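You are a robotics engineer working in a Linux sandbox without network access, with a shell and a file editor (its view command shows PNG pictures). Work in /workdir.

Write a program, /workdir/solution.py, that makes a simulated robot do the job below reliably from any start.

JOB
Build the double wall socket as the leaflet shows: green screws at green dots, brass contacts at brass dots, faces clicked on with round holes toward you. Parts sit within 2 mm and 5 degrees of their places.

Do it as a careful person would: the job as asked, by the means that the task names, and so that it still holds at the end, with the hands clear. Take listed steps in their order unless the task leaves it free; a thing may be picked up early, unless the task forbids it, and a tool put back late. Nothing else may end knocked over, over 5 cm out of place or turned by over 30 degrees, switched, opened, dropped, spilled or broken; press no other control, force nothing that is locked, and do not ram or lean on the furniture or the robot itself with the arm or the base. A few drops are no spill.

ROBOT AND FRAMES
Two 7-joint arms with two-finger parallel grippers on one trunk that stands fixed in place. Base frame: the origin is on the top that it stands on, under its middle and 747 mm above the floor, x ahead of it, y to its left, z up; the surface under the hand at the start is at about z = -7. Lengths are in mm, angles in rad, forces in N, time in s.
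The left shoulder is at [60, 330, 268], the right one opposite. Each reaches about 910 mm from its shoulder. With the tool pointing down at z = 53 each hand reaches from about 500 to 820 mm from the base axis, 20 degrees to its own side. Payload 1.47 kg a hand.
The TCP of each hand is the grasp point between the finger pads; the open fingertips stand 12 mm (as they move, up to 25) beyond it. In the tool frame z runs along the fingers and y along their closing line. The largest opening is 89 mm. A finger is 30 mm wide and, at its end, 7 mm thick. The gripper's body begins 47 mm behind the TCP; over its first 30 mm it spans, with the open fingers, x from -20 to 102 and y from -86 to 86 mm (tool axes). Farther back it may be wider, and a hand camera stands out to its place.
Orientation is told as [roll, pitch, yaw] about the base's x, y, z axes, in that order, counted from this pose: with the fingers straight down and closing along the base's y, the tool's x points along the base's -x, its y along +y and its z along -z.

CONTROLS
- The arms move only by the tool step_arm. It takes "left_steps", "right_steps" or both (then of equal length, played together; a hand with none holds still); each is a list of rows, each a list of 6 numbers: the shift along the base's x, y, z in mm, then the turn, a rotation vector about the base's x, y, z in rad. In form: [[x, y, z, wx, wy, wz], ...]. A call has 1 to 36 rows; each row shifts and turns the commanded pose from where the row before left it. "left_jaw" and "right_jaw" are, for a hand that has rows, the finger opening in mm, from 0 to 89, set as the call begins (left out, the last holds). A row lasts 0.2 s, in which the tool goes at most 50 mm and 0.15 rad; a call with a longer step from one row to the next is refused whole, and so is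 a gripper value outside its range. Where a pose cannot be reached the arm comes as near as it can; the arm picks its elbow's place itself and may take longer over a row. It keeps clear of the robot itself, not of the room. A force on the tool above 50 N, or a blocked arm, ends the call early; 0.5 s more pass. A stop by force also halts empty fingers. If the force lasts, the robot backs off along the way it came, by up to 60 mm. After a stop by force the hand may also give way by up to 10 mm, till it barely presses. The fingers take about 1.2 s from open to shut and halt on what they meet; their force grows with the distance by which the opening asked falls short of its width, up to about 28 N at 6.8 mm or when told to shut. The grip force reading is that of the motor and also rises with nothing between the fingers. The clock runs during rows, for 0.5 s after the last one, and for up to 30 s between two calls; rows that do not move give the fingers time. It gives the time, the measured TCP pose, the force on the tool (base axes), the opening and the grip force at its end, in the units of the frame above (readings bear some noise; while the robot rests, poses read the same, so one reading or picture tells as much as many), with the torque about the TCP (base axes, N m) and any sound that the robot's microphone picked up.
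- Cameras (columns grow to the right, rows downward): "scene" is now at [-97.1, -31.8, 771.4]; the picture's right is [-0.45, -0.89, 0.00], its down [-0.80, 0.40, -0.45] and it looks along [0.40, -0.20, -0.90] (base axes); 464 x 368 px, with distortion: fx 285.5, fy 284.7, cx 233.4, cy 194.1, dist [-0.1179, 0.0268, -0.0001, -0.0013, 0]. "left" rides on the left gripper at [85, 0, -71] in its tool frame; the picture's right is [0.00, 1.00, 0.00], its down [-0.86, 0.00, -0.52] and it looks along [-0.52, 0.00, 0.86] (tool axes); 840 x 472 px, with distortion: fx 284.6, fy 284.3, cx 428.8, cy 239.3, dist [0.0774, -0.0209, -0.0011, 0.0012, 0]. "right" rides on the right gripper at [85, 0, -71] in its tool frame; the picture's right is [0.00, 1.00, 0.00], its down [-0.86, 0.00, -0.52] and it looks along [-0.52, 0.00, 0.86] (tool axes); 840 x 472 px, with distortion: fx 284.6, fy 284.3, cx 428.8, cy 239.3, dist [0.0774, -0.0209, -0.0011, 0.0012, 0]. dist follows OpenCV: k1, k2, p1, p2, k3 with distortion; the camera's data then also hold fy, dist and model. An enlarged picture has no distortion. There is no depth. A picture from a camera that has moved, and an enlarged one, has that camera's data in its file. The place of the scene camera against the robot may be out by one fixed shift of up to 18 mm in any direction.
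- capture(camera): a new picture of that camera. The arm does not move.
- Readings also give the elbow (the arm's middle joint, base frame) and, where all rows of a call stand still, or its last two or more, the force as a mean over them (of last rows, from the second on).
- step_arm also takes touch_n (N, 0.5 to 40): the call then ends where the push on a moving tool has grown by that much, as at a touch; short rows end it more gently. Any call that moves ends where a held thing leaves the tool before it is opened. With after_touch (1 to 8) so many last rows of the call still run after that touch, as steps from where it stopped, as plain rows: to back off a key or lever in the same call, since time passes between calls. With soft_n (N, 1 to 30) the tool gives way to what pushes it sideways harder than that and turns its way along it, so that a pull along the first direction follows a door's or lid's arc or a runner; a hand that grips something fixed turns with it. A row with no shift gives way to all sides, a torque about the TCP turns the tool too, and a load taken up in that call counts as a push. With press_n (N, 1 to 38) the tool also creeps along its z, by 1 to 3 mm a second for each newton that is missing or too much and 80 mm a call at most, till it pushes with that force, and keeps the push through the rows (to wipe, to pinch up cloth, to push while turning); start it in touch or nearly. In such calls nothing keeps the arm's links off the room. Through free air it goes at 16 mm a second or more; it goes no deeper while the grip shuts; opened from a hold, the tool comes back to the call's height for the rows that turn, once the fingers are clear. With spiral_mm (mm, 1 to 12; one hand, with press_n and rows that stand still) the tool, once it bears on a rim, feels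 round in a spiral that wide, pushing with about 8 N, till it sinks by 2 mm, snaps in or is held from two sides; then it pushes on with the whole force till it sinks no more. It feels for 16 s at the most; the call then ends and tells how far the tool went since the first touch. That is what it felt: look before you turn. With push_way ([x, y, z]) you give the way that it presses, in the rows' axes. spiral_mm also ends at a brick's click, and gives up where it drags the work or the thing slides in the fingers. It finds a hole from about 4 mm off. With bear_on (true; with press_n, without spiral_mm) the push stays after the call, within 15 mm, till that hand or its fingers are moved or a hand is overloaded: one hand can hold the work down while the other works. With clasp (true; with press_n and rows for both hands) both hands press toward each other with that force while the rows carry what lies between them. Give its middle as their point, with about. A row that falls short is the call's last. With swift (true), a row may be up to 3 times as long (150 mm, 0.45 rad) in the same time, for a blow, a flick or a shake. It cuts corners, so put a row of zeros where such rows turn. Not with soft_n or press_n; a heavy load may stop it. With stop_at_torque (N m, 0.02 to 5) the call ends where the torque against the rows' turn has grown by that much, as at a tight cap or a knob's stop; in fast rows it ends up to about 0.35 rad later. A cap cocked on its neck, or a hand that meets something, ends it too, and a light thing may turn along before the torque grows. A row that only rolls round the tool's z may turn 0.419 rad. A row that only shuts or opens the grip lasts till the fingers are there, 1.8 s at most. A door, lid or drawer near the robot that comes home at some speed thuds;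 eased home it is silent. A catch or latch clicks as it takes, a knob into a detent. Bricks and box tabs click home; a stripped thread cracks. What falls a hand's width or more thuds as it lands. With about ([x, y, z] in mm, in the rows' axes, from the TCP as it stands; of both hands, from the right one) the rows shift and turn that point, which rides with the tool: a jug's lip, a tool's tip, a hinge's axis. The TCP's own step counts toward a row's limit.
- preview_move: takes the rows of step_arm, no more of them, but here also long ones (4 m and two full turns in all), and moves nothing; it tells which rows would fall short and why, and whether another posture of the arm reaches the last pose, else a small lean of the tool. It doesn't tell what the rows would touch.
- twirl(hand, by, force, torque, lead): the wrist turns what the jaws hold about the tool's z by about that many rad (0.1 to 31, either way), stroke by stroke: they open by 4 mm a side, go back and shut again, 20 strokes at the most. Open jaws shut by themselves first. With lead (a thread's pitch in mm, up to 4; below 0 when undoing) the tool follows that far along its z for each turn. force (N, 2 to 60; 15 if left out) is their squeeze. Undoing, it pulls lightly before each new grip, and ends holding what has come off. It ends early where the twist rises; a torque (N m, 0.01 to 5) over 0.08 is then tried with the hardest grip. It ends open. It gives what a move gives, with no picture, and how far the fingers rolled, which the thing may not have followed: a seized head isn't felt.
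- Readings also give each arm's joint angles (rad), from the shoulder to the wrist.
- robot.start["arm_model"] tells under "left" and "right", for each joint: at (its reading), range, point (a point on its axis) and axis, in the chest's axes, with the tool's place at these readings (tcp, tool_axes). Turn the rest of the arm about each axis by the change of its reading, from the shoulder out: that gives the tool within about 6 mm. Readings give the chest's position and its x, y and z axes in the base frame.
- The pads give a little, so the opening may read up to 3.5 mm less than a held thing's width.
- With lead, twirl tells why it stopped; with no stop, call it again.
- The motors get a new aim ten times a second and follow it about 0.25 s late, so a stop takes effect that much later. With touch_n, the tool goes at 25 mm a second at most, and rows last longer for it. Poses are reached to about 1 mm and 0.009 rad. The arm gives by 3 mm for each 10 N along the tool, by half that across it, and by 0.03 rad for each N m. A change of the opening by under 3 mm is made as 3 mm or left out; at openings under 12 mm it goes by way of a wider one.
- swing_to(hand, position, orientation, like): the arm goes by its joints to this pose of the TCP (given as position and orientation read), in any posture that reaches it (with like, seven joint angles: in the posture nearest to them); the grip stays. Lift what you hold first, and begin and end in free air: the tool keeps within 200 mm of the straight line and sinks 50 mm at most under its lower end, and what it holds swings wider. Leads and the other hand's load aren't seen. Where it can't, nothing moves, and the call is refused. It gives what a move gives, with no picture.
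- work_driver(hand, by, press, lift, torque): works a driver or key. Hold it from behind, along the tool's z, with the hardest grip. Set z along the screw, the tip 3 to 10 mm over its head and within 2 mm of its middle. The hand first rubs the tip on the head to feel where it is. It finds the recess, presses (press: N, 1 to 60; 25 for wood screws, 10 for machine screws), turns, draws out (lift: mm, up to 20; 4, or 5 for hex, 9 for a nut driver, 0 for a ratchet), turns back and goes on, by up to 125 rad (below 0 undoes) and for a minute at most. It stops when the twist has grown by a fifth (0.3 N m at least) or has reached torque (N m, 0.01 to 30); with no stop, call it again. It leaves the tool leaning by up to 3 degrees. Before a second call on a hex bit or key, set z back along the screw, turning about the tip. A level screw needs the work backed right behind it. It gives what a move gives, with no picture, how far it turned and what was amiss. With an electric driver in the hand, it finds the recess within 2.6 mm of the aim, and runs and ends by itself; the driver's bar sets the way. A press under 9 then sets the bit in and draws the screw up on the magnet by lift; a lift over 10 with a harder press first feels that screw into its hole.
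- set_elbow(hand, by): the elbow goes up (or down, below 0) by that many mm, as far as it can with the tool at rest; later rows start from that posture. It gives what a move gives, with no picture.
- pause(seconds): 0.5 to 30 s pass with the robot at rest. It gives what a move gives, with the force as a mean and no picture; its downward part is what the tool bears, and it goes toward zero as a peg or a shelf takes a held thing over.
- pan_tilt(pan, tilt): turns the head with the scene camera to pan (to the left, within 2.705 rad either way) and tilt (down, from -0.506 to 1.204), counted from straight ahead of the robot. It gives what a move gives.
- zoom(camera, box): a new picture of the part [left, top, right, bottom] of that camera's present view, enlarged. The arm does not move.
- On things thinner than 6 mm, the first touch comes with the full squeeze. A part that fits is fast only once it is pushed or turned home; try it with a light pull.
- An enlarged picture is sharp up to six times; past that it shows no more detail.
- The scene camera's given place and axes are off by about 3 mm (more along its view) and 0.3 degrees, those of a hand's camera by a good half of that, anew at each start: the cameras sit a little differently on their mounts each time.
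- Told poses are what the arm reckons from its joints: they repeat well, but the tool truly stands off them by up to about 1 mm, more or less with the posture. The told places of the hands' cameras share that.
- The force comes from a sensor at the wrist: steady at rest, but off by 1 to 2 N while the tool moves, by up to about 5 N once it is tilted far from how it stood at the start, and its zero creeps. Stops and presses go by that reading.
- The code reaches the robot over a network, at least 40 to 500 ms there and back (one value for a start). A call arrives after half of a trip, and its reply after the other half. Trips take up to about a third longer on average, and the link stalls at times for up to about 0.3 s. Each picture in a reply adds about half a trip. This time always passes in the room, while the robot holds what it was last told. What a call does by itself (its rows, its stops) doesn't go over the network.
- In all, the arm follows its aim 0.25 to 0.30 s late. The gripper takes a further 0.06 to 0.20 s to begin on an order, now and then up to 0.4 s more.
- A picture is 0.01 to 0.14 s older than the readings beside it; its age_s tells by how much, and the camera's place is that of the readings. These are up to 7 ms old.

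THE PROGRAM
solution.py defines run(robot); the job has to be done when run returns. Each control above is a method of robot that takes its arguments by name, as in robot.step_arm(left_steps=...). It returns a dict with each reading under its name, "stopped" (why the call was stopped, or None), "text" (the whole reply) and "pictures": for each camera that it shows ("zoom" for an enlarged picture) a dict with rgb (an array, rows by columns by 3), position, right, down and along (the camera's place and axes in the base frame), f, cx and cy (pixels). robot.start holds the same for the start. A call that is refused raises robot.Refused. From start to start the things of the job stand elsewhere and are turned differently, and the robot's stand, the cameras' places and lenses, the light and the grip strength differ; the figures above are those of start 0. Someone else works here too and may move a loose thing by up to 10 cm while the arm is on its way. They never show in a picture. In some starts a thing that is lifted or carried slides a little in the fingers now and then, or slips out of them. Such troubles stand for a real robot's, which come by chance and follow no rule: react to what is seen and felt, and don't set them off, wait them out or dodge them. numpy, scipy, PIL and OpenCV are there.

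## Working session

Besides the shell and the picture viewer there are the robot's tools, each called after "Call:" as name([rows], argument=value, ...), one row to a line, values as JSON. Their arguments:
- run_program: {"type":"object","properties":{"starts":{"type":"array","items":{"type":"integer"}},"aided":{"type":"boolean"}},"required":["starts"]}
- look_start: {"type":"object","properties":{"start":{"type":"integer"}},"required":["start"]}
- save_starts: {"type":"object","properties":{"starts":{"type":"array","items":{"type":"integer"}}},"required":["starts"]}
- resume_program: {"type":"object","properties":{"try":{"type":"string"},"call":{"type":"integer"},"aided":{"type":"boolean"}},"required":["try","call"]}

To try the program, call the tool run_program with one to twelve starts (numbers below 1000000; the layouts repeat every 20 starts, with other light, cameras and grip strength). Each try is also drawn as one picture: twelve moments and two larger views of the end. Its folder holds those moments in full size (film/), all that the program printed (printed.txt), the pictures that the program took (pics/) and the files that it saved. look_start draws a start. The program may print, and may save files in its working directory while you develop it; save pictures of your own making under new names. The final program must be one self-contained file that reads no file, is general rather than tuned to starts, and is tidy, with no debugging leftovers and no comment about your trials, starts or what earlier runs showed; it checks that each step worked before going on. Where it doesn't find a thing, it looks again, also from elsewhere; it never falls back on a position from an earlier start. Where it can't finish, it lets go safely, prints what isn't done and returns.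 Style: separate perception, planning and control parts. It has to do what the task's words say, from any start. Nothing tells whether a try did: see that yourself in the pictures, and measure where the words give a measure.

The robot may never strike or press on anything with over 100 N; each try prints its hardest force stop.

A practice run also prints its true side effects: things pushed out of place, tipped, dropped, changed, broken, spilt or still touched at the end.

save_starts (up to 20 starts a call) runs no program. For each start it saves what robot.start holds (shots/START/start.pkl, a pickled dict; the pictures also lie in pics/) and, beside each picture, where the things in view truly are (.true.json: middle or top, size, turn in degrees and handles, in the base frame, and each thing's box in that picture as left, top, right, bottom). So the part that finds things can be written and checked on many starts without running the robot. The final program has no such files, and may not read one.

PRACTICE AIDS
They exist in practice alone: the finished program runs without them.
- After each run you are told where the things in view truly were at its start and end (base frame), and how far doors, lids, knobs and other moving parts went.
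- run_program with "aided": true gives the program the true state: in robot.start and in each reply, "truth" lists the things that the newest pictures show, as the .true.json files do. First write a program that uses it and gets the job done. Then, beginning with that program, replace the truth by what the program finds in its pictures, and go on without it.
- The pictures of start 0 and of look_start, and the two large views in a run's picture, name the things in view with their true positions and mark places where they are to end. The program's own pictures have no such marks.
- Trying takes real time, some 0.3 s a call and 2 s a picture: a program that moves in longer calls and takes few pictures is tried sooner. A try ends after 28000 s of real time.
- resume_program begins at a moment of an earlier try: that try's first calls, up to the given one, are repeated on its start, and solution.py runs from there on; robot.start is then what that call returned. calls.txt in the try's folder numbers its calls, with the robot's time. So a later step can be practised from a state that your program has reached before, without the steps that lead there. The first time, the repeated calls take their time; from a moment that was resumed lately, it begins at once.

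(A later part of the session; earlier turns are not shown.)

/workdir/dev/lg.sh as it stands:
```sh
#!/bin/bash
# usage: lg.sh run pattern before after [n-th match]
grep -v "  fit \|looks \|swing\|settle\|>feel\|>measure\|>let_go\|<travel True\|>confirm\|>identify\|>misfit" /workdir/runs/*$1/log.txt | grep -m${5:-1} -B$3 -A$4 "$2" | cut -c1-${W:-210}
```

```bash
cd /workdir/dev; W=200 ./lg.sh 020_start66 ">install wall" 2 150 | grep -v "measure_work" | cut -c1-170 | awk 'NR<34 || NR>70'
```

```text
 368  573.9 v72    <misfit None face rel [-1.23, 0.55, -0.0, -0.0, -0.02, 0.26]
 368  573.9 v72   <secure True 
 368  573.9 v72  >install wall plate(0, 0, 26.5)
 368  573.9 v72   >take left wall plate@[463.17, -216.52, 2.69, -0.09, 9.92, 125.59] tool[460.47, -212.82, 28.88, -0.09, 9.92, 125.59] w21.4 o35.4 c-1.82 ->[323.12, -91.6
 369  575.4 v72    >travel [455.11, -205.47, 80.88, -179.91, -9.92, -54.41]
 373  581.4 v73     <identify 0.9163954257965088 wall plate@[463.14, -216.15, 2.88, -0.02, 10.14, 125.54]
 373  581.4 v73    <confirm None wall plate@[463.14, -216.15, 2.88, -0.02, 10.14, 125.54] table -7.2
 375  587.3 v73    <feel False tool [461.5, -211.7, 28.7, 0.11, 10.03, 125.59] off [ 1.1   0.75 -0.35] F [-0.5  0.   0.9] o 35.2
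 377  590.1 v73   >insert wall plate(0, 0, 26.5)
 377  590.1 v73    >travel [322.31, -91.72, 70.77, -179.97, -0.06, -176.95] (56, 3) .
 380  594.9 v74    <measure_grip [-0.67, 0.07, 25.81, 179.99, -0.03, -179.98] 
 382  598.3 v74    <feel True tool [322.9, -91.8, 64.6, 0.11, -0.11, 3.27] off [ 0.29  0.03 -0.01] F [-0.2 -0.1  1.3] o 21.6
 383  599.0 v74       p [323.0, -91.9, 64.5] [-0.9, 0.5, 3.5]
 384  599.8 v74       p [323.0, -92.2, 64.5] [-1.2, 1.5, 5.9]
 386  601.0 v75    <measure_grip [-0.82, -0.16, 25.71, 179.97, -0.03, 179.97] 
 388  604.1 v75    <feel True tool [322.3, -92.5, 64.7, 0.11, -0.11, 3.44] off [-0.26 -0.66  0.03] F [-0.1  0.2  1.5] o 21.6
 389  604.9 v75       p [322.4, -92.6, 64.6] [-0.6, 1.1, 3.6]
 390  605.6 v75       p [322.4, -92.7, 64.6] [-1.2, 2.3, 6.1]
 392  606.8 v76    <measure_grip [-1.04, -0.13, 25.59, 179.98, -0.05, -179.95] 
 394  610.0 v76    <feel True tool [322.0, -93.0, 64.6, 0.23, -0.11, 2.92] off [ 0.07 -0.31 -0.01] F [-0.2  0.6  1.6] o 21.6
 395  610.8 v76       p [322.0, -93.1, 64.5] [-0.8, 1.3, 3.5]
 396  611.6 v76       p [322.0, -93.1, 64.5] [-1.1, 2.4, 5.8]
 398  612.8 v77    <measure_grip [-0.86, -0.11, 25.54, 179.97, -0.05, -179.89] 
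 400  616.4 v77    <feel True tool [323.6, -92.5, 64.6, 0.11, -0.11, 2.92] off [ 0.31 -0.23  0.01] F [0.  0.3 1.2] o 21.6
 401  617.1 v77       p [323.6, -92.6, 64.5] [-0.6, 1.3, 3.2]
 402  617.9 v77       p [323.7, -92.5, 64.5] [-0.6, 0.6, 4.6]
 403  618.7 v77       p [323.7, -92.6, 64.5] [-1.9, 2.2, 8.7]
 405  619.9 v78    <measure_grip [-0.62, -0.29, 25.6, 179.97, -0.04, -179.89] 
 407  623.4 v78    <feel True tool [323.4, -91.8, 64.6, 0.11, -0.11, 2.92] off [ 0.21 -0.24 -0.01] F [0.3 0.4 1.2] o 21.6
 408  624.1 v78       p [323.4, -91.9, 64.5] [-0.3, 1.3, 3.3]
 409  624.9 v78       p [323.4, -91.8, 64.5] [-0.3, 0.2, 4.7]
 411  626.1 v79    <measure_grip [-0.66, -0.19, 25.49, 179.98, -0.05, -179.88] 
 413  629.4 v79    <feel True tool [323.3, -92.4, 64.5, 0.17, -0.11, 2.92] off [0.2  0.25 0.  ] F [-0.4  0.4  1.2] o 21.6
 464  697.4 v85  >free_hand
 466  700.8 v85  >travel [119.73, 710.11, 370.0, 180.0, 0.0, 90.0]
```

```bash
cd /workdir/dev; wc -l src/*; cat src/00_head* src/60_control*
```

```text
  204 src/00_head.py
  172 src/10_models.py
  179 src/20_fit.py
  392 src/30_find.py
  173 src/40_plan.py
  202 src/50_grasp.py
  204 src/60_control.py
  437 src/70_job.py
 1963 total
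"""Builds the double wall socket with two arms.

The file has five parts: geometry, part models, perception, planning and control, followed by the job itself.
Lengths are in mm and angles in rad. A pose is a 4 x 4 matrix in the base frame unless its name says otherwise.
"""
import itertools
from contextlib import suppress
from dataclasses import dataclass, field, replace
from functools import cached_property, lru_cache

import cv2
import numpy as np
from scipy.spatial import ConvexHull
from scipy.spatial.transform import Rotation

# ======================================================================================================================
# Geometry
# ======================================================================================================================

PI = np.pi
UP = np.array([0.0, 0.0, 1.0])


def pose(shift=(0, 0, 0), turn=(0, 0, 0)):
    """The pose with this origin and this rotation vector."""
    result = np.eye(4)
    result[:3, :3] = cv2.Rodrigues(np.array(turn, float))[0]
    result[:3, 3] = shift
    return result


def flat_pose(place, yaw):
    return pose(place, (0, 0, yaw))


def frame_of(place, axes):
    """The pose with this origin whose x, y and z axes are, as nearly as can be, the three given."""
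    return pose(place, Rotation.from_matrix(np.array(axes, float).T).as_rotvec())


def inverse(frame):
    return np.linalg.inv(frame)


def apply(frame, points):
    return np.asarray(points, float) @ frame[:3, :3].T + frame[:3, 3]


def origin(frame):
    return frame[:3, 3].copy()


def shifted(frame, shift):
    """The frame moved by a shift given in base axes."""
    return pose(shift) @ frame


def raised(frame, height):
    return shifted(frame, UP * height)


def at_height(frame, height):
    return raised(frame, height - frame[2, 3])


def yaw_of(frame):
    return np.arctan2(frame[1, 0], frame[0, 0])


def tilt_of(frame):
    return np.arccos(np.clip(frame[2, 2], -1, 1))


def turn_between(first, second):
    """The shortest rotation vector, in base axes, from one frame's attitude to another's."""
    return Rotation.from_matrix(second[:3, :3] @ first[:3, :3].T).as_rotvec()


def twist_of(frame):
    """A frame's origin and rotation vector as six numbers."""
    return np.r_[origin(frame), turn_between(np.eye(4), frame)]


def gap(first, second):
    """Distance and angle between two frames."""
    return np.linalg.norm(origin(second) - origin(first)), np.linalg.norm(turn_between(first, second))


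def level_gap(first, second):
    """The distance between points as seen from above."""
    return np.linalg.norm(np.asarray(first)[..., :2] - np.asarray(second)[..., :2], axis=-1)


def wrap(angle):
    return (angle + PI) % (2 * PI) - PI


def unit(vectors):
    vectors = np.asarray(vectors, float)
    return vectors / np.maximum(np.linalg.norm(vectors, axis=-1, keepdims=True), 1e-9)


def block(xs, ys, zs):
    """The corners of a box; a single number stands for the span from minus to plus that number."""
    return np.array(list(itertools.product(*[(-s, s) if np.isscalar(s) else s for s in (xs, ys, zs)])), float)


def prism(outline, axis, span):
    """The corners of a convex outline drawn out along one axis."""
    return np.vstack([np.insert(np.array(outline, float), axis, end, axis=1) for end in span])


def bevelled(xs, ys, zs, bevels):
    """The corners of a box whose top edges at low x, high x, low y and high y are cut back at 45 degrees."""
    layers = [block(xs, ys, [zs[0]])]
    for depth in sorted({0.0, *bevels}):
        cut = np.maximum(np.array(bevels) - depth, 0)
        layers.append(block((xs[0] + cut[0], xs[1] - cut[1]), (ys[0] + cut[2], ys[1] - cut[3]), [zs[1] - depth]))
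    return np.vstack(layers)


def mirrored(items, axis):
    flip = np.where(np.arange(3) == axis, -1.0, 1.0)
    return [*items, *[item * flip for item in items]]


def ring(centre, radii):
    angles = np.linspace(0, 2 * PI, 21)
    return np.array(centre) + np.c_[np.c_[np.cos(angles), np.sin(angles)] * radii, 0 * angles]


def rectangle(centre, half_x, half_y):
    return np.array(centre) + np.array([[1, 1, 0], [-1, 1, 0], [-1, -1, 0], [1, -1, 0], [1, 1, 0]]) * [half_x, half_y, 0]


class Shape:
    """A rigid thing made of convex solids, with lines (prints, holes) on its surface."""

    def __init__(self, solids, marks=(), spacing=2.0, fewest=1):
        self.solids, self.marks = solids, marks
        self.spacing, self.fewest = spacing, fewest  # of the points on each line
        self.corners = np.vstack(solids)
        self.hulls = [ConvexHull(solid) for solid in solids]
        faces = [np.unique(hull.equations.round(5), axis=0) for hull in self.hulls]
        most = max(map(len, faces))
        self.planes = np.array([np.resize(planes, (most, 4)) for planes in faces], np.float32)
        self.middle = (self.corners.min(0) + self.corners.max(0)) / 2
        self.radius = np.linalg.norm(self.corners - self.middle, axis=1).max()

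    def heights(self, points):
        """Signed distances (solid, face, point) of points over the faces."""
        return self.planes[..., :3] @ np.asarray(points, np.float32).T + self.planes[..., 3:]

    def distance(self, points):
        """A lower bound on each point's distance from the shape; negative inside."""
        return self.heights(points).max(1).min(0)

    def hides(self, eye, points):
        """For each point, whether the shape lies between it and the eye (both in the shape's frame)."""
        near, far = self.heights(points) + 0.04, self.heights([eye]) + 0.04
        crossing = near / np.where(near == far, 1e-6, near - far)
        enter = np.where(near > 0, np.where(far > 0, 2, crossing), 0).max(1)
        leave = np.where((near <= 0) & (far > 0), crossing, 1).min(1)
        return (enter < leave).any(0)

    def creases(self):
        for solid, hull in zip(self.solids, self.hulls):
            for face, neighbours in enumerate(hull.neighbors):
                for apex, other in enumerate(neighbours):
                    if face < other and hull.equations[face, :3] @ hull.equations[other, :3] < 0.9:
                        yield solid[np.delete(hull.simplices[face], apex)]

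    def sample(self, segments):
        points, tangents = [np.empty((0, 3))], [np.empty((0, 3))]
        for start, end in segments:
            count = max(self.fewest, round(np.linalg.norm(end - start) / self.spacing))
            points.append(start + np.outer((np.arange(count) + 0.5) / count, end - start))
            tangents.append(np.tile(unit(end - start), (count, 1)))
        return np.vstack(points), np.vstack(tangents)

    @cached_property
    def surface(self):
        """Points spread evenly over the outside, and the normals there."""
        triangles = np.vstack([solid[hull.simplices] for solid, hull in zip(self.solids, self.hulls)])
        normals = np.vstack([hull.equations[:, :3] for hull in self.hulls])
        areas = np.linalg.norm(np.cross(triangles[:, 1] - triangles[:, 0], triangles[:, 2] - triangles[:, 0]), axis=1)
        random = np.random.default_rng(0)
        chosen = random.choice(len(areas), 3000, p=areas / areas.sum())
        points = (triangles[chosen] * random.dirichlet((1, 1, 1), 3000)[..., None]).sum(1)
        outside = self.distance(points + 0.05 * normals[chosen]) > 0
        return points[outside], normals[chosen][outside]

    @cached_property
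    def edges(self):
        """Points and tangents along every line that a camera can see; seams between flush solids are left out."""
        points, tangents = self.sample(self.creases())
        side = unit(np.cross(tangents, [0.31, 0.53, 0.79]))
        inside = np.mean([self.distance(points + 0.1 * (side * np.cos(a) + np.cross(tangents, side) * np.sin(a))) < 0
                          for a in np.arange(24) * PI / 12], axis=0)
        keep = np.flatnonzero((np.abs(inside - 0.5) > 0.06) & (inside < 0.95))
        keep = keep[np.unique(points[keep].round(1), axis=0, return_index=True)[1]]
        printed = self.sample(pair for mark in self.marks for pair in zip(mark, mark[1:]))
        return np.vstack([points[keep], printed[0]]), np.vstack([tangents[keep], printed[1]])

# ======================================================================================================================
# Control
# ======================================================================================================================

class Setback(Exception):
    """A step went wrong in a way that another try may mend."""


class Arm:
    """Moves one arm, works its gripper and takes pictures with its camera."""

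    def __init__(self, robot, bench, hand):
        self.robot, self.bench, self.hand = robot, bench, hand
        self.side = 1 if hand == "left" else -1
        self.chain = Chain(robot.start, hand)
        self.read(robot.start)
        self.aim = self.tool  # the commanded pose, on which the next rows build
        self.unloaded = self.force  # the force as last read in free air
        self.lens = robot.capture(camera=hand)["pictures"][hand]
        self.mount = inverse(self.tool) @ camera_pose(self.lens)
        self.correction = np.eye(4)  # from the told to the true camera
        self.parked = self.calibrated = False

    def read(self, reply):
        def reading(name):
            return np.array(reply[f"{self.hand}_{name}"], float)

        self.tool = pose(reading("position"), Rotation.from_euler("xyz", reading("orientation")).as_rotvec()) @ DOWN
        self.angles, self.force, self.opening = reading("joint angles"), reading("ft_force"), float(reading("opening"))
        self.bench.snapped |= "snap" in str(reply.get("heard"))

    def rows(self, path):
        """The steps along a path, in whole tenths of a millimetre and thousandths of a radian, so that none is lost."""
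        rows, reached = [], self.aim
        for goal in path:
            shift, turn = (origin(goal) - origin(reached)).round(1), turn_between(reached, goal).round(3)
            rows.append([*map(float, shift), *map(float, turn)])
            reached = pose(origin(reached) + shift, turn) @ shifted(reached, -origin(reached))
        return {f"{self.hand}_steps": rows}, reached

    def can_follow(self, path):
        """Asks the robot whether it reaches these poses without meeting itself."""
        path = path[::-1][::1 + len(path) // 36][::-1]
        try:
            return "short" not in self.robot.preview_move(**self.rows(path)[0])["text"]
        except self.robot.Refused:
            return False

    def step(self, path, **options):
        """Plays poses as rows and tells why they ended early, if they did."""
        for first in range(0, len(path), 36):
            (rows, reached), start = self.rows(path[first:first + 36]), self.aim
            reply = self.robot.step_arm(**rows, **options)
            self.read(reply)
            self.aim = reached
            if reply["stopped"]:
                way = unit(origin(self.aim) - origin(start))
                on_line = shifted(self.aim, way * (way @ (origin(self.tool) - origin(self.aim))))
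                self.aim = on_line if "row's line" in reply["stopped"] and near(on_line, self.tool) else self.tool
                return reply["stopped"]
        return None

    def follow(self, path, step=35.0, turn_step=0.14):
        """Moves through free air."""
        poses = [tool for start, goal in zip([self.aim, *path], path) for tool in line(start, goal, step, turn_step)]
        for _ in range(3):
            stopped = self.step([*poses, path[-1]])
            if stopped:
                raise Setback(stopped)
            if near(self.tool, self.aim):
                self.unloaded = self.force
                return
            self.aim = self.tool
            poses = line(self.aim, path[-1], step, turn_step)
        raise Setback(f"the {self.hand} arm falls short of a pose")

    def feel(self, *legs, force=4.0):
        """Moves along legs (goal, length of a row) until it touches something; tells whether it did."""
        starts = [self.aim, *[goal for goal, _ in legs]]
        stopped = self.step([tool for start, (goal, step) in zip(starts, legs) for tool in line(start, goal, step, 0.03)],
                            touch_n=force)
        if stopped and "as was asked" not in stopped:
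            raise Setback(stopped)
        return bool(stopped)

    def settle(self, goal):
        """Creeps to goal, and learns from where the tool ends how far the reckoned aim has drifted."""
        self.follow([goal], 1.0, 0.01)
        self.aim = shifted(self.aim, 0.5 * (origin(self.tool) - origin(self.aim)))

    def press(self, most, lowest=-np.inf):
        """From a touch, goes down step by step, giving way sideways, up to a force, a height or a snap."""
        for _ in range(20):
            push = self.force - self.unloaded
            if self.bench.snapped or push[2] > most - 4 or self.tool[2, 3] < lowest:
                return
            self.step([shifted(self.aim, [*np.clip(0.22 * push[:2], -1, 1), -1.3])])

    def wait(self):
        self.step([self.aim] * 5)

    def set_jaw(self, opening):
        self.step([self.aim], **{f"{self.hand}_jaw": float(np.clip(opening, 0, 89))})

    def open_wide(self):
        if self.opening < 85:
            self.set_jaw(89)

    def swing(self, goal, like):
        orientation = Rotation.from_matrix((goal @ DOWN)[:3, :3]).as_euler("xyz")
        reply = self.robot.swing_to(hand=self.hand, position=origin(goal).tolist(), orientation=orientation.tolist(),
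                                    like=like.tolist())
        self.read(reply)
        self.aim = self.tool
        if reply["stopped"]:
            raise Setback(reply["stopped"])

    def straighten(self):
        """Brings the elbow back up where long moves have let it wander."""
        like = self.chain.natural(self.aim)
        if like is not None and 0.25 < np.abs(like - self.angles).max() < 2:
            postures = np.linspace(self.angles, like, 7)
            if all(arm_clearance(self.bench, self.chain, angles) > 0 and self.chain.forward(angles)[0][2, 3]
                   > min(self.tool[2, 3] - 4, self.bench.table + 100) for angles in postures):
                with suppress(self.robot.Refused):
                    self.swing(self.aim, like)

    def travel(self, goal, load=None, then=()):
        """Goes over the work to goal if that, and the poses to follow then, can be reached; tells whether it went."""
        tips = finger_shape(self.opening, False).corners
        step, load = (46.0, tips) if load is None else (25.0, np.vstack([tips, load]))
        for path in routes(self.bench, self.chain, self.angles, self.aim, goal, load):
            if self.can_follow([*path, *then]):
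                self.parked = False
                self.follow(path, step)
                return True
        return False

    def park(self):
        """Goes up and out to its own side, where it is out of the other arm's way."""
        goal = tool_pose((self.chain.base[0] + 60, self.chain.base[1] + self.side * 380, HIGH), -self.side * PI / 2)
        if not self.parked and not self.travel(goal):
            raise Setback(f"the {self.hand} arm finds no way to its side")
        self.parked = True

    def view(self, box=None):
        """An undistorted picture of the whole field of view, or of a box in it."""
        box = box or [0, 0, *self.lens["rgb"].shape[1::-1]]
        picture = self.robot.zoom(camera=self.hand, box=box)["pictures"]["zoom"]
        return View(picture, camera_pose(picture) @ self.correction, [(finger_shape(self.opening), self.tool)])

    def close_up(self, points, margin=0.0):
        """An enlarged picture that holds these points with a margin round them."""
        points = (points[:, None] + block(margin, margin, [0])).reshape(-1, 3)
        return self.view(zoom_box(self.lens, apply(inverse(self.tool @ self.mount), points)))

    def calibrate(self):
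        """Finds from the fingers' outlines how the camera truly sits on the gripper."""
        errors = []
        for opening in (30, 50, 70, 89):
            self.set_jaw(opening)
            self.step([self.aim])
            fingers = finger_shape(self.opening, False)
            view = self.close_up(apply(self.tool, fingers.corners))
            view.screens = []
            fit = fit_pose(view, fingers, Guess(self.tool, (2.5, 2.5, 2.5, 0.003, 0.003, 0.003)))
            if fit.support > 0.3:
                errors.append(twist_of(inverse(view.camera) @ self.tool @ FINGER_SKIN @ inverse(fit.pose) @ view.camera))
        if errors:
            self.correction = pose(*np.median(errors, axis=0).reshape(2, 3))
            self.mount = self.mount @ self.correction
            self.calibrated = True


class Team:
    """The two arms. One works while the other waits at its own side."""

    def __init__(self, robot, bench):
        self.arm, self.idle = [Arm(robot, bench, hand) for hand in ("left", "right")]

    @property
    def chains(self):
        return {arm.hand: arm.chain for arm in (self.arm, self.idle)}

    def rise(self):
        """Lifts both hands over everything; the one that is nearer to the middle is to work first."""
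        self.arm, self.idle = sorted((self.arm, self.idle), key=lambda arm: arm.side * arm.tool[1, 3])
        for arm in (self.arm, self.idle):
            with suppress(Setback):
                arm.follow([at_height(arm.aim, max(HIGH, arm.aim[2, 3]))])

    def use(self, hand):
        if hand != self.arm.hand:
            self.arm, self.idle = self.idle, self.arm
        self.idle.park()
        return self.arm


def near(first, second):
    """Whether two tool poses agree as well as the arm can hold a pose."""
    distance, angle = gap(first, second)
    return distance < 2.2 and angle < 0.022
```

```bash
cd /workdir/dev; cat src/70_job*
```

```text
# ======================================================================================================================
# The job
# ======================================================================================================================

# From where the left hand looks over the table: x, y and yaw. The right hand's are their mirror images.
STATIONS = [(340, 60, 0), (270, 90, PI), (380, 400, PI), (440, 330, PI / 2)]

# How far a guessed pose may be out, along and about x, y and z.
ANYHOW = (5, 5, 3, 0.14, 0.14, 0.1)
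FALLEN = (2.5, 2.5, 2.5, 0.2, 0.2, 0.1)
ROUGH = (4, 4, 1, 0.03, 0.03, 0.1)
CLOSE = (2.5, 2.5, 1.5, 0.03, 0.03, 0.04)
SURVEYED = (2.5, 2.5, 1.5, 0.002, 0.002, 0.03)
MEASURED = (1, 1, 0.3, 0.002, 0.002, 0.007)
IN_SEAT = (0.6, 0.6, 0.08, 0.002, 0.002, 0.01)
OFF_SEAT = (2, 2, 3, 0.06, 0.1, 0.04)
IN_GRIP = (1.0, 0.4, 0.15, 0.002, 0.002, 0.005)
SLID = (4, 0.4, 3, 0.004, 0.2, 0.005)


class Scout:
    """Finds and measures things with the hands' cameras and keeps the bench up to date."""
    SURE = 1.2  # a find with this merit ends a search

    def __init__(self, team, bench):
        self.team, self.bench = team, bench
        self.rejected = []  # the guessed things of the present search that came to nothing
        self.finds = []  # the places at which lost parts have been found so far

    def survey(self):
        """Looks over the table from all stations."""
        self.rejected = []
        for hand in list(self.team.chains):
            for x, y, yaw in STATIONS:
                arm = self.team.use(hand)
                arm.open_wide()
                if arm.travel(tool_pose((x, arm.side * y, HIGH - 20), arm.side * yaw)):
                    arm.straighten()
                    if not arm.calibrated:
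                        arm.calibrate()
                    self.look_round()

    def circle(self, point):
        """Takes the camera to three sides of a point, in turn, and looks round from each."""
        self.rejected = []
        arm = self.team.arm
        arm.open_wide()
        above = np.r_[point[:2], self.bench.table + 170]
        for yaw in yaw_and_lean(arm.aim)[0] + np.array([0, 2.1, -2.1]):
            goals = (tool_pose(above, yaw + turn) @ pose((back, 0, 0)) for back in (0, 90) for turn in TURNS[:3])
            if any(reaches(self.bench, arm.chain, goal) and arm.travel(goal) for goal in goals):
                self.look_round()
                yield

    def search_near(self, point):
        """Looks round a point until nothing is missing."""
        for _ in self.circle(point) if self.bench.missing() else ():
            if not self.bench.missing():
                return

    def recover(self, kind, point):
        """Searches round a point for a part that has been moved or has fallen anyhow."""
        finds = []
        for _ in self.circle(point):
            if kind not in self.bench.missing():
                return
            finds = sorted([*finds, *self.comb(kind, point)], key=lambda find: -find[0])
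            if finds and finds[0][0] > self.SURE:
                break
        for _, thing in finds[:1]:
            self.bench.things.append(thing)
            self.finds.append(thing.middle)

    def comb(self, kind, point):
        """The things of a kind that seem to lie round a point, each after its merit. What was found before has less."""
        rolls = np.radians([-20, 0, 20] if kind is PLATE else range(0, 360, 30))
        point, groups = np.r_[point[:2], self.bench.table], []
        for centre in [point, *ring(point, 125)[::3]]:
            if all(score < self.SURE / 2 for score, _ in groups):
                view = self.team.arm.close_up(centre[None], 75)
                bodies = [thing.body for thing in self.bench.things if thing.plan_gap(centre) < 120]
                found = clusters(view, kind.shape, Trawl(view, kind, centre, bodies).catch(rolls))
                groups += [group for group in found[:8] if self.may_lie(view, Thing(kind, group[1][0]))]
        for score, places in sorted(groups, key=lambda group: -group[0])[:5]:
            thing = Thing(kind, places[0])
            support = self.identify(thing, [Guess(place, FALLEN, 8) for place in places], known=True, screened=False)
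            if support and not self.is_known(thing):
                yield score + support - 0.15 * sum(level_gap(find, thing.middle) < 15 for find in self.finds), thing

    def look_round(self):
        """Adds the missing things that are in view and lie upright."""
        view = self.team.arm.view()
        self.bench.note_surroundings(view)
        for kind in KIT:
            for guesses in self.sightings(view, kind) if kind in self.bench.missing() else ():
                thing = Thing(kind, guesses[0].pose)
                if kind in self.bench.missing() and self.may_lie(view, thing):
                    found = self.identify(thing, guesses, known=False) and not self.is_known(thing)
                    (self.bench.things if found else self.rejected).append(thing)

    def sightings(self, view, kind):
        """For each place that is worth a closer look, the guesses at how a thing of this kind lies there."""
        if kind in CONTACTS:
            return [[Guess(tray.pose @ pose((0, y, 0)), CLOSE, 2)] for tray in self.bench.all_of(TRAY) for y in TRAY_SLOTS]
        if kind is PLATE:
            return [[Guess(place, ANYHOW, 16)] for place in spot(view, kind, self.bench.table + 14)]
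        return [[Guess(turned(kind.shape, place, UP * yaw), ROUGH, 7 if kind is JIG else 3)
                 for yaw in ((0, PI) if kind.mark else (0,))] for place in spot(view, kind, self.bench.table)
                if all(other.plan_gap(origin(place)) > 0 for other in self.bench.things)]

    def may_lie(self, view, thing):
        """Whether a guessed thing is in plain view and on the table, and is neither known nor rejected twice."""
        middle = thing.middle
        return (view.sees(thing.corners).mean() > 0.9 and not self.is_known(thing)
                and sum(other.kind is thing.kind and level_gap(other.middle, middle) < 20 for other in self.rejected) < 2
                and all(level_gap(middle, chain.base) > 85 for chain in self.team.chains.values())
                and all(shape.distance(apply(inverse(place), [middle]))[0] > 0 for shape, place in self.bench.tall_bodies())
                and self.bench.room()(middle[None])[0] > -thing.kind.shape.radius - 70)

    def is_known(self, thing):
        return any(other.kind.shape is thing.kind.shape and level_gap(other.middle, thing.middle) < 8
                   and np.abs(np.diag(inverse(other.pose) @ thing.pose)).min() > 0.8 for other in self.bench.things)

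    def identify(self, thing, guesses, known, screened=True):
        """Measures a thing in an enlarged picture; gives the support that its lines have there, or 0 if it isn't there."""
        view = self.team.arm.close_up(thing.corners, 3 * guesses[0].spread[0])
        floor = self.bench.floor_under(thing)
        fit = recognise(view, thing.kind, guesses, floor, self.bench.round(thing) if screened else [], known)
        if fit is None:
            return 0.0
        self.bench.put(thing, fit.pose)
        if thing.kind in CONTACTS and abs(thing.corners[:, 2].min() - floor) > 0.5:
            self.bench.ground(thing, origin(view.camera))
        return fit.support

    def confirm(self, thing):
        """Measures a loose thing anew; one that is no longer there is forgotten."""
        tray = self.bench.tray_under(thing)
        if tray:
            self.identify(tray, [Guess(tray.pose, ROUGH, 2)], known=True)
        if not self.identify(thing, [Guess(thing.pose, CLOSE, 2), Guess(thing.pose, ANYHOW, 5)], known=True):
            self.bench.lose(thing)
            raise Setback(f"a {thing.kind.name} is no longer where it was")

    def measure_grip(self, view, thing, grip):
        """The pose in the tool frame of a held thing, which may have slid between the pads."""
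        tool = self.team.arm.tool
        fit = fit_either(view, thing.kind.shape, *[Guess(tool @ grip, spread, axes=tool) for spread in (IN_GRIP, SLID)])
        if fit.support < 0.38:
            raise Setback(f"the {thing.kind.name} isn't seen in the fingers")
        return inverse(tool) @ fit.pose

    def measure_work(self, view):
        """Measures the jig, which is bolted down level, and the parts that are built in as far as they show."""
        jig = self.bench.jig
        for spread in [MEASURED] if self.bench.built_in() else [SURVEYED, MEASURED]:
            guess = Guess(flat_pose(origin(jig.pose), yaw_of(jig.pose)), spread)
            fit = fit_pose(view, JIG.shape, guess, self.bench.round(jig), 120)
            if fit.support > 0.3:
                self.bench.put(jig, fit.pose)
        for thing in self.bench.built_in():
            fit = fit_pose(view, thing.kind.shape, Guess(thing.pose, IN_SEAT), self.bench.round(thing), 45)
            if fit.support > 0.45 and fit.count > 60:
                thing.pose = fit.pose

    def misfit(self, thing, step):
        """Measures a part that has been let go at its seat; tells what is wrong with how it sits, if anything is."""
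        view = self.team.arm.close_up(self.bench.jig.corners, 4)
        thing.pose = seat_pose(self.bench, step)
        self.measure_work(view)
        seat = seat_pose(self.bench, step)
        fit = fit_either(view, thing.kind.shape, Guess(seat, IN_SEAT), Guess(raised(seat, 3), OFF_SEAT), self.bench.round(thing))
        if fit.support < 0.38:
            self.bench.lose(thing)
            raise Setback(f"the {thing.kind.name} isn't seen in its seat")
        thing.pose = fit.pose
        offset = twist_of(inverse(self.bench.jig.pose @ pose(step.seat)) @ fit.pose)
        aside, high, angle = np.linalg.norm(offset[:2]), offset[2], np.degrees(np.linalg.norm(offset[3:]))
        if aside > 1.9 or high > 1.2 or angle > 3:
            return f"the {thing.kind.name} sits {aside:.1f} mm aside, {high:.1f} mm high and {angle:.1f} degrees askew"
        return None


class Handler:
    """Takes, carries and places parts with the hand that is at work."""
    # Where a part catches, it is aimed this far aside, in turn.
    ASIDE = [(0, 0), (0, 0), (-0.8, 0), (0.8, 0), (0, 0.7), (0, -0.7), (-1.7, 0), (1.7, 0)]

    def __init__(self, team, bench, scout):
        self.team, self.bench, self.scout = team, bench, scout
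        self.held = self.grip = None  # a thing and its pose in the tool frame

    def take(self, move):
        arm, thing, grasp = self.team.use(move.hand), move.thing, move.grasp
        planned = thing.pose
        self.bench.misses.append((move.hand, grasp.tool))
        arm.set_jaw(grasp.opening)
        if not arm.travel(backed_off(grasp.tool, HEADROOM), then=[grasp.tool, raised(grasp.tool, HEADROOM)]):
            raise Setback(f"the {arm.hand} hand finds no way to a {thing.kind.name}")
        arm.straighten()
        self.scout.confirm(thing)
        if np.any(np.greater(gap(planned, thing.pose), (9, 0.15))):
            raise Setback(f"a {thing.kind.name} lies otherwise than planned for")
        pinch = apply(grasp.tool, (0, 0, 20))
        tool = flat_pose(apply(thing.pose @ inverse(planned), pinch), turn_between(planned, thing.pose)[2])
        tool = tool @ shifted(grasp.tool, -pinch)
        arm.settle(backed_off(tool, HEADROOM - 4))
        if arm.feel((backed_off(tool, 7), 5), (tool, 1), force=3) and arm.tool[2, 3] > tool[2, 3] + 3.2:
            raise Setback(f"the fingers meet something over a {thing.kind.name}")
        arm.set_jaw(0)
        if abs(arm.opening - grasp.width) > 2.5:
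            arm.set_jaw(grasp.opening)
            self.bench.lose(thing)
            raise Setback(f"the fingers have missed a {thing.kind.name}")
        self.held, self.grip = thing, shifted(inverse(grasp.tool) @ planned, origin(inverse(arm.tool) @ tool) * [1, 0, 1])
        self.bench.misses.clear()
        self.bench.last_seen.pop(thing.kind, None)
        arm.follow([raised(tool, rise) for rise in (6, 18, HEADROOM)])

    def look_at_held(self, *others):
        """Measures how the held thing sits, in a picture that holds these other things too."""
        arm = self.team.arm
        self.held.pose = arm.tool @ self.grip
        view = arm.close_up(np.vstack([thing.corners for thing in (self.held, *others)]), 4)
        self.grip = self.scout.measure_grip(view, self.held, self.grip)
        self.held.pose = arm.tool @ self.grip
        return view

    def carry_over(self, targets):
        """Brings the held thing over the first of these poses to which there is a way, and returns that."""
        arm, corners = self.team.arm, self.held.kind.shape.corners
        for target in targets:
            tool = target @ inverse(self.grip)
            rise = self.bench.table + HEADROOM - apply(target, corners)[:, 2].min()
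            if arm.travel(raised(tool, rise), apply(self.grip, corners), [tool]):
                arm.straighten()
                return target
        raise Setback(f"there is no way for a {self.held.kind.name} to its place")

    def lay_down(self, targets):
        arm = self.team.arm
        target = self.carry_over(targets)
        with suppress(Setback):
            self.look_at_held()
        tool = target @ inverse(self.grip)
        arm.feel((raised(tool, 40), 5), (raised(tool, 7), 3), (raised(tool, -7), 0.7), force=3)
        if arm.tool[2, 3] > tool[2, 3] + 7:
            arm.follow([raised(tool, HEADROOM)])
            self.bench.empty[:, level_gap(self.bench.grid, origin(target)) < self.held.kind.shape.radius] = False
            raise Setback("a spot that seemed free is taken")
        self.let_go()

    def insert(self, step):
        """Lowers the held part into its seat. Where it catches, it is eased on, or else lifted and aimed anew."""
        arm, handling = self.team.arm, step.kind.handling
        self.carry_over([seat_pose(self.bench, step)])
        hover = arm.aim[2, 3]
        for aside in self.ASIDE:
            self.scout.measure_work(self.look_at_held(self.bench.jig))
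            tool = seat_pose(self.bench, step) @ pose((*aside, 0)) @ inverse(self.grip)
            arm.settle(at_height(tool, hover - 4))
            arm.feel((at_height(tool, hover - 7), 1.5), (raised(tool, handling.release), 1), force=3)
            arm.press(8, tool[2, 3] + handling.guided)
            if arm.tool[2, 3] < tool[2, 3] + handling.guided:
                self.let_go()
                return
            arm.follow([at_height(arm.aim, hover)], 8)
        raise Setback(f"the {step.kind.name} doesn't go into its seat")

    def let_go(self):
        arm = self.team.arm
        self.held.pose, self.held = arm.tool @ self.grip, None
        arm.set_jaw(arm.opening + 5)
        self.withdraw()

    def withdraw(self):
        arm = self.team.arm
        rise = self.bench.table + HEADROOM + 55 - arm.aim[2, 3]
        if rise > 0:
            arm.follow([backed_off(arm.aim, share * rise) for share in (0.05, 0.15, 0.4, 1)])

    def stand_over(self, seat):
        """Takes the empty hand over a seat; tells whether it got there."""
        above = np.r_[origin(seat)[:2], self.bench.table + HEADROOM + 55]
        return any(self.team.arm.travel(tool_pose(above, yaw_of(seat) + turn)) for turn in (0, PI))

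    def press_on(self, thing, force):
        """Presses on the middle of a part with the fingertips."""
        arm = self.team.arm
        arm.set_jaw(14 if thing.kind in (FACE, BACK) else 0)
        top = apply(thing.pose, (0, 0, thing.kind.shape.corners[:, 2].max()))
        tool = shifted(arm.aim, top + UP * tip_reach(arm.opening) - origin(arm.aim))
        arm.follow([raised(tool, 8)])
        arm.feel((raised(tool, -22), 1))
        arm.press(force)
        arm.follow([raised(tool, 0), raised(tool, 4)], 6)
        self.withdraw()

    def free_hand(self):
        """After a setback: lifts the hand clear of the work and lays down what it still holds."""
        arm, thing = self.team.arm, self.held
        arm.wait()
        if thing:
            thing.pose = arm.tool @ self.grip
            if arm.opening < 2:
                self.bench.lose(thing)
                self.held = None
        with suppress(Setback):
            self.withdraw()
        if self.held:
            spots = free_spots(self.bench, self.team.chains, thing)
            targets = resting_places(self.bench, thing.kind.shape, nearest_rest(*thing.body), spots)
            self.lay_down(within_reach(self.bench, arm.chain, self.grip, targets))

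    def leave(self):
        """Lets go of what is still held, on whatever is under it if need be, and takes the hand away."""
        arm = self.team.arm
        for _ in range(3):
            with suppress(Setback):
                self.free_hand()
                break
        if self.held:
            with suppress(Setback):
                arm.feel((at_height(arm.aim, self.bench.table + 20), 3))
            self.let_go()
        arm.park()


class Builder:
    """Takes the leaflet's steps one by one and tries each again until it has worked."""
    TRIES = 20

    def __init__(self, robot):
        self.bench = Bench()
        self.team = Team(robot, self.bench)
        self.scout = Scout(self.team, self.bench)
        self.handler = Handler(self.team, self.bench, self.scout)

    def build(self):
        self.team.rise()
        self.scout.survey()
        while self.bench.to_do():
            self.install(self.bench.to_do()[0])

    def install(self, step):
        upset = self.bench.snapped = False
        for _ in range(self.TRIES):
            try:
                if upset:
                    self.handler.free_hand()
                upset = False
                if self.attempt(step):
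                    return
            except Setback as setback:
                print(f"Setback: {setback}.")
                upset = True
        raise Setback(f"a {step.kind.name} could not be built in")

    def attempt(self, step):
        """Builds a part in, or lays it where that can be done next; tells whether it is in."""
        for kind in (JIG, *self.bench.last_seen, step.kind):
            self.find(kind)
        seat, things = seat_pose(self.bench, step), self.bench.loose(step.kind)
        things = [thing for thing in things if self.bench.jig.plan_gap(thing.corners) < 0] or things
        for thing in things:
            if lies_in(thing, seat) and self.handler.stand_over(seat) and self.secure(thing, step):
                return True
        moves = [move for thing in things for move in fitting_moves(self.bench, self.team.chains, thing, seat)]
        for move in moves:
            move.cost += miss_cost(self.bench, move.hand, move.grasp.tool)
        move = min(moves, key=lambda move: move.cost, default=None)
        if move is None or move.cost > 5:
            self.stage(things, seat)
            return False
        self.handler.take(move)
        self.handler.insert(step)
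        return self.secure(move.thing, step)

    def find(self, kind):
        """Looks until all parts of a kind are known: where one was lost, under the wall plate, then everywhere."""
        if kind in self.bench.missing() and kind in self.bench.last_seen:
            self.scout.recover(kind, self.bench.last_seen[kind])
        if kind not in (JIG, PLATE):
            self.clear_plate()
        if kind in self.bench.missing():
            self.bench.forget_loose()
            self.scout.survey()
        for tray in self.bench.all_of(TRAY) if kind in CONTACTS and kind in self.bench.missing() else ():
            self.scout.search_near(tray.middle)
        if kind in self.bench.missing():
            raise Setback(f"a {kind.name} isn't found")

    def clear_plate(self):
        """Lays the wall plate aside if it is over or next to another part, or may hide one."""
        for plate in self.bench.loose(PLATE):
            crowds = any(plate.plan_gap(thing.corners) < 15 for thing in self.bench.things if thing is not plate)
            if crowds or (self.bench.missing() and plate.corners[:, 2].max() > self.bench.table + 10):
                source = plate.middle
                self.stage([plate], self.bench.jig.pose @ pose(STEPS[-1].seat))
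                self.scout.search_near(source)

    def stage(self, things, seat):
        """Lays one of these parts on a free spot."""
        move = next((move for thing in things for move in staging_moves(self.bench, self.team.chains, thing, seat)), None)
        if move is None:
            self.bench.lose(things[0])
            raise Setback(f"there is no way to take a {things[0].kind.name}")
        self.handler.take(move)
        self.handler.lay_down(move.targets)

    def secure(self, thing, step):
        """Clicks a face on and pushes a part that hangs home lightly; tells whether the part then sits in its seat."""
        if thing.kind in (FACE, PLATE):
            self.handler.press_on(thing, 46 if thing.kind is FACE else 20)
        misfit = self.scout.misfit(thing, step)
        if thing.kind is FACE:
            misfit = None if self.bench.snapped else "the face hasn't clicked"
        elif misfit and lies_in(thing, seat_pose(self.bench, step)):
            self.handler.press_on(thing, 10)
            misfit = self.scout.misfit(thing, step)
        if misfit:
            print(f"Setback: {misfit}.")
        else:
            thing.step = step
            self.bench.last_seen.pop(thing.kind, None)
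        return not misfit


def run(robot):
    builder = Builder(robot)
    try:
        builder.build()
        print("The double wall socket is built.")
    except (Setback, robot.Refused) as trouble:
        print(f"Stopped: {trouble}. Not built in: {', '.join(step.kind.name for step in builder.bench.to_do())}.")
    with suppress(Setback, robot.Refused):
        builder.handler.leave()
```

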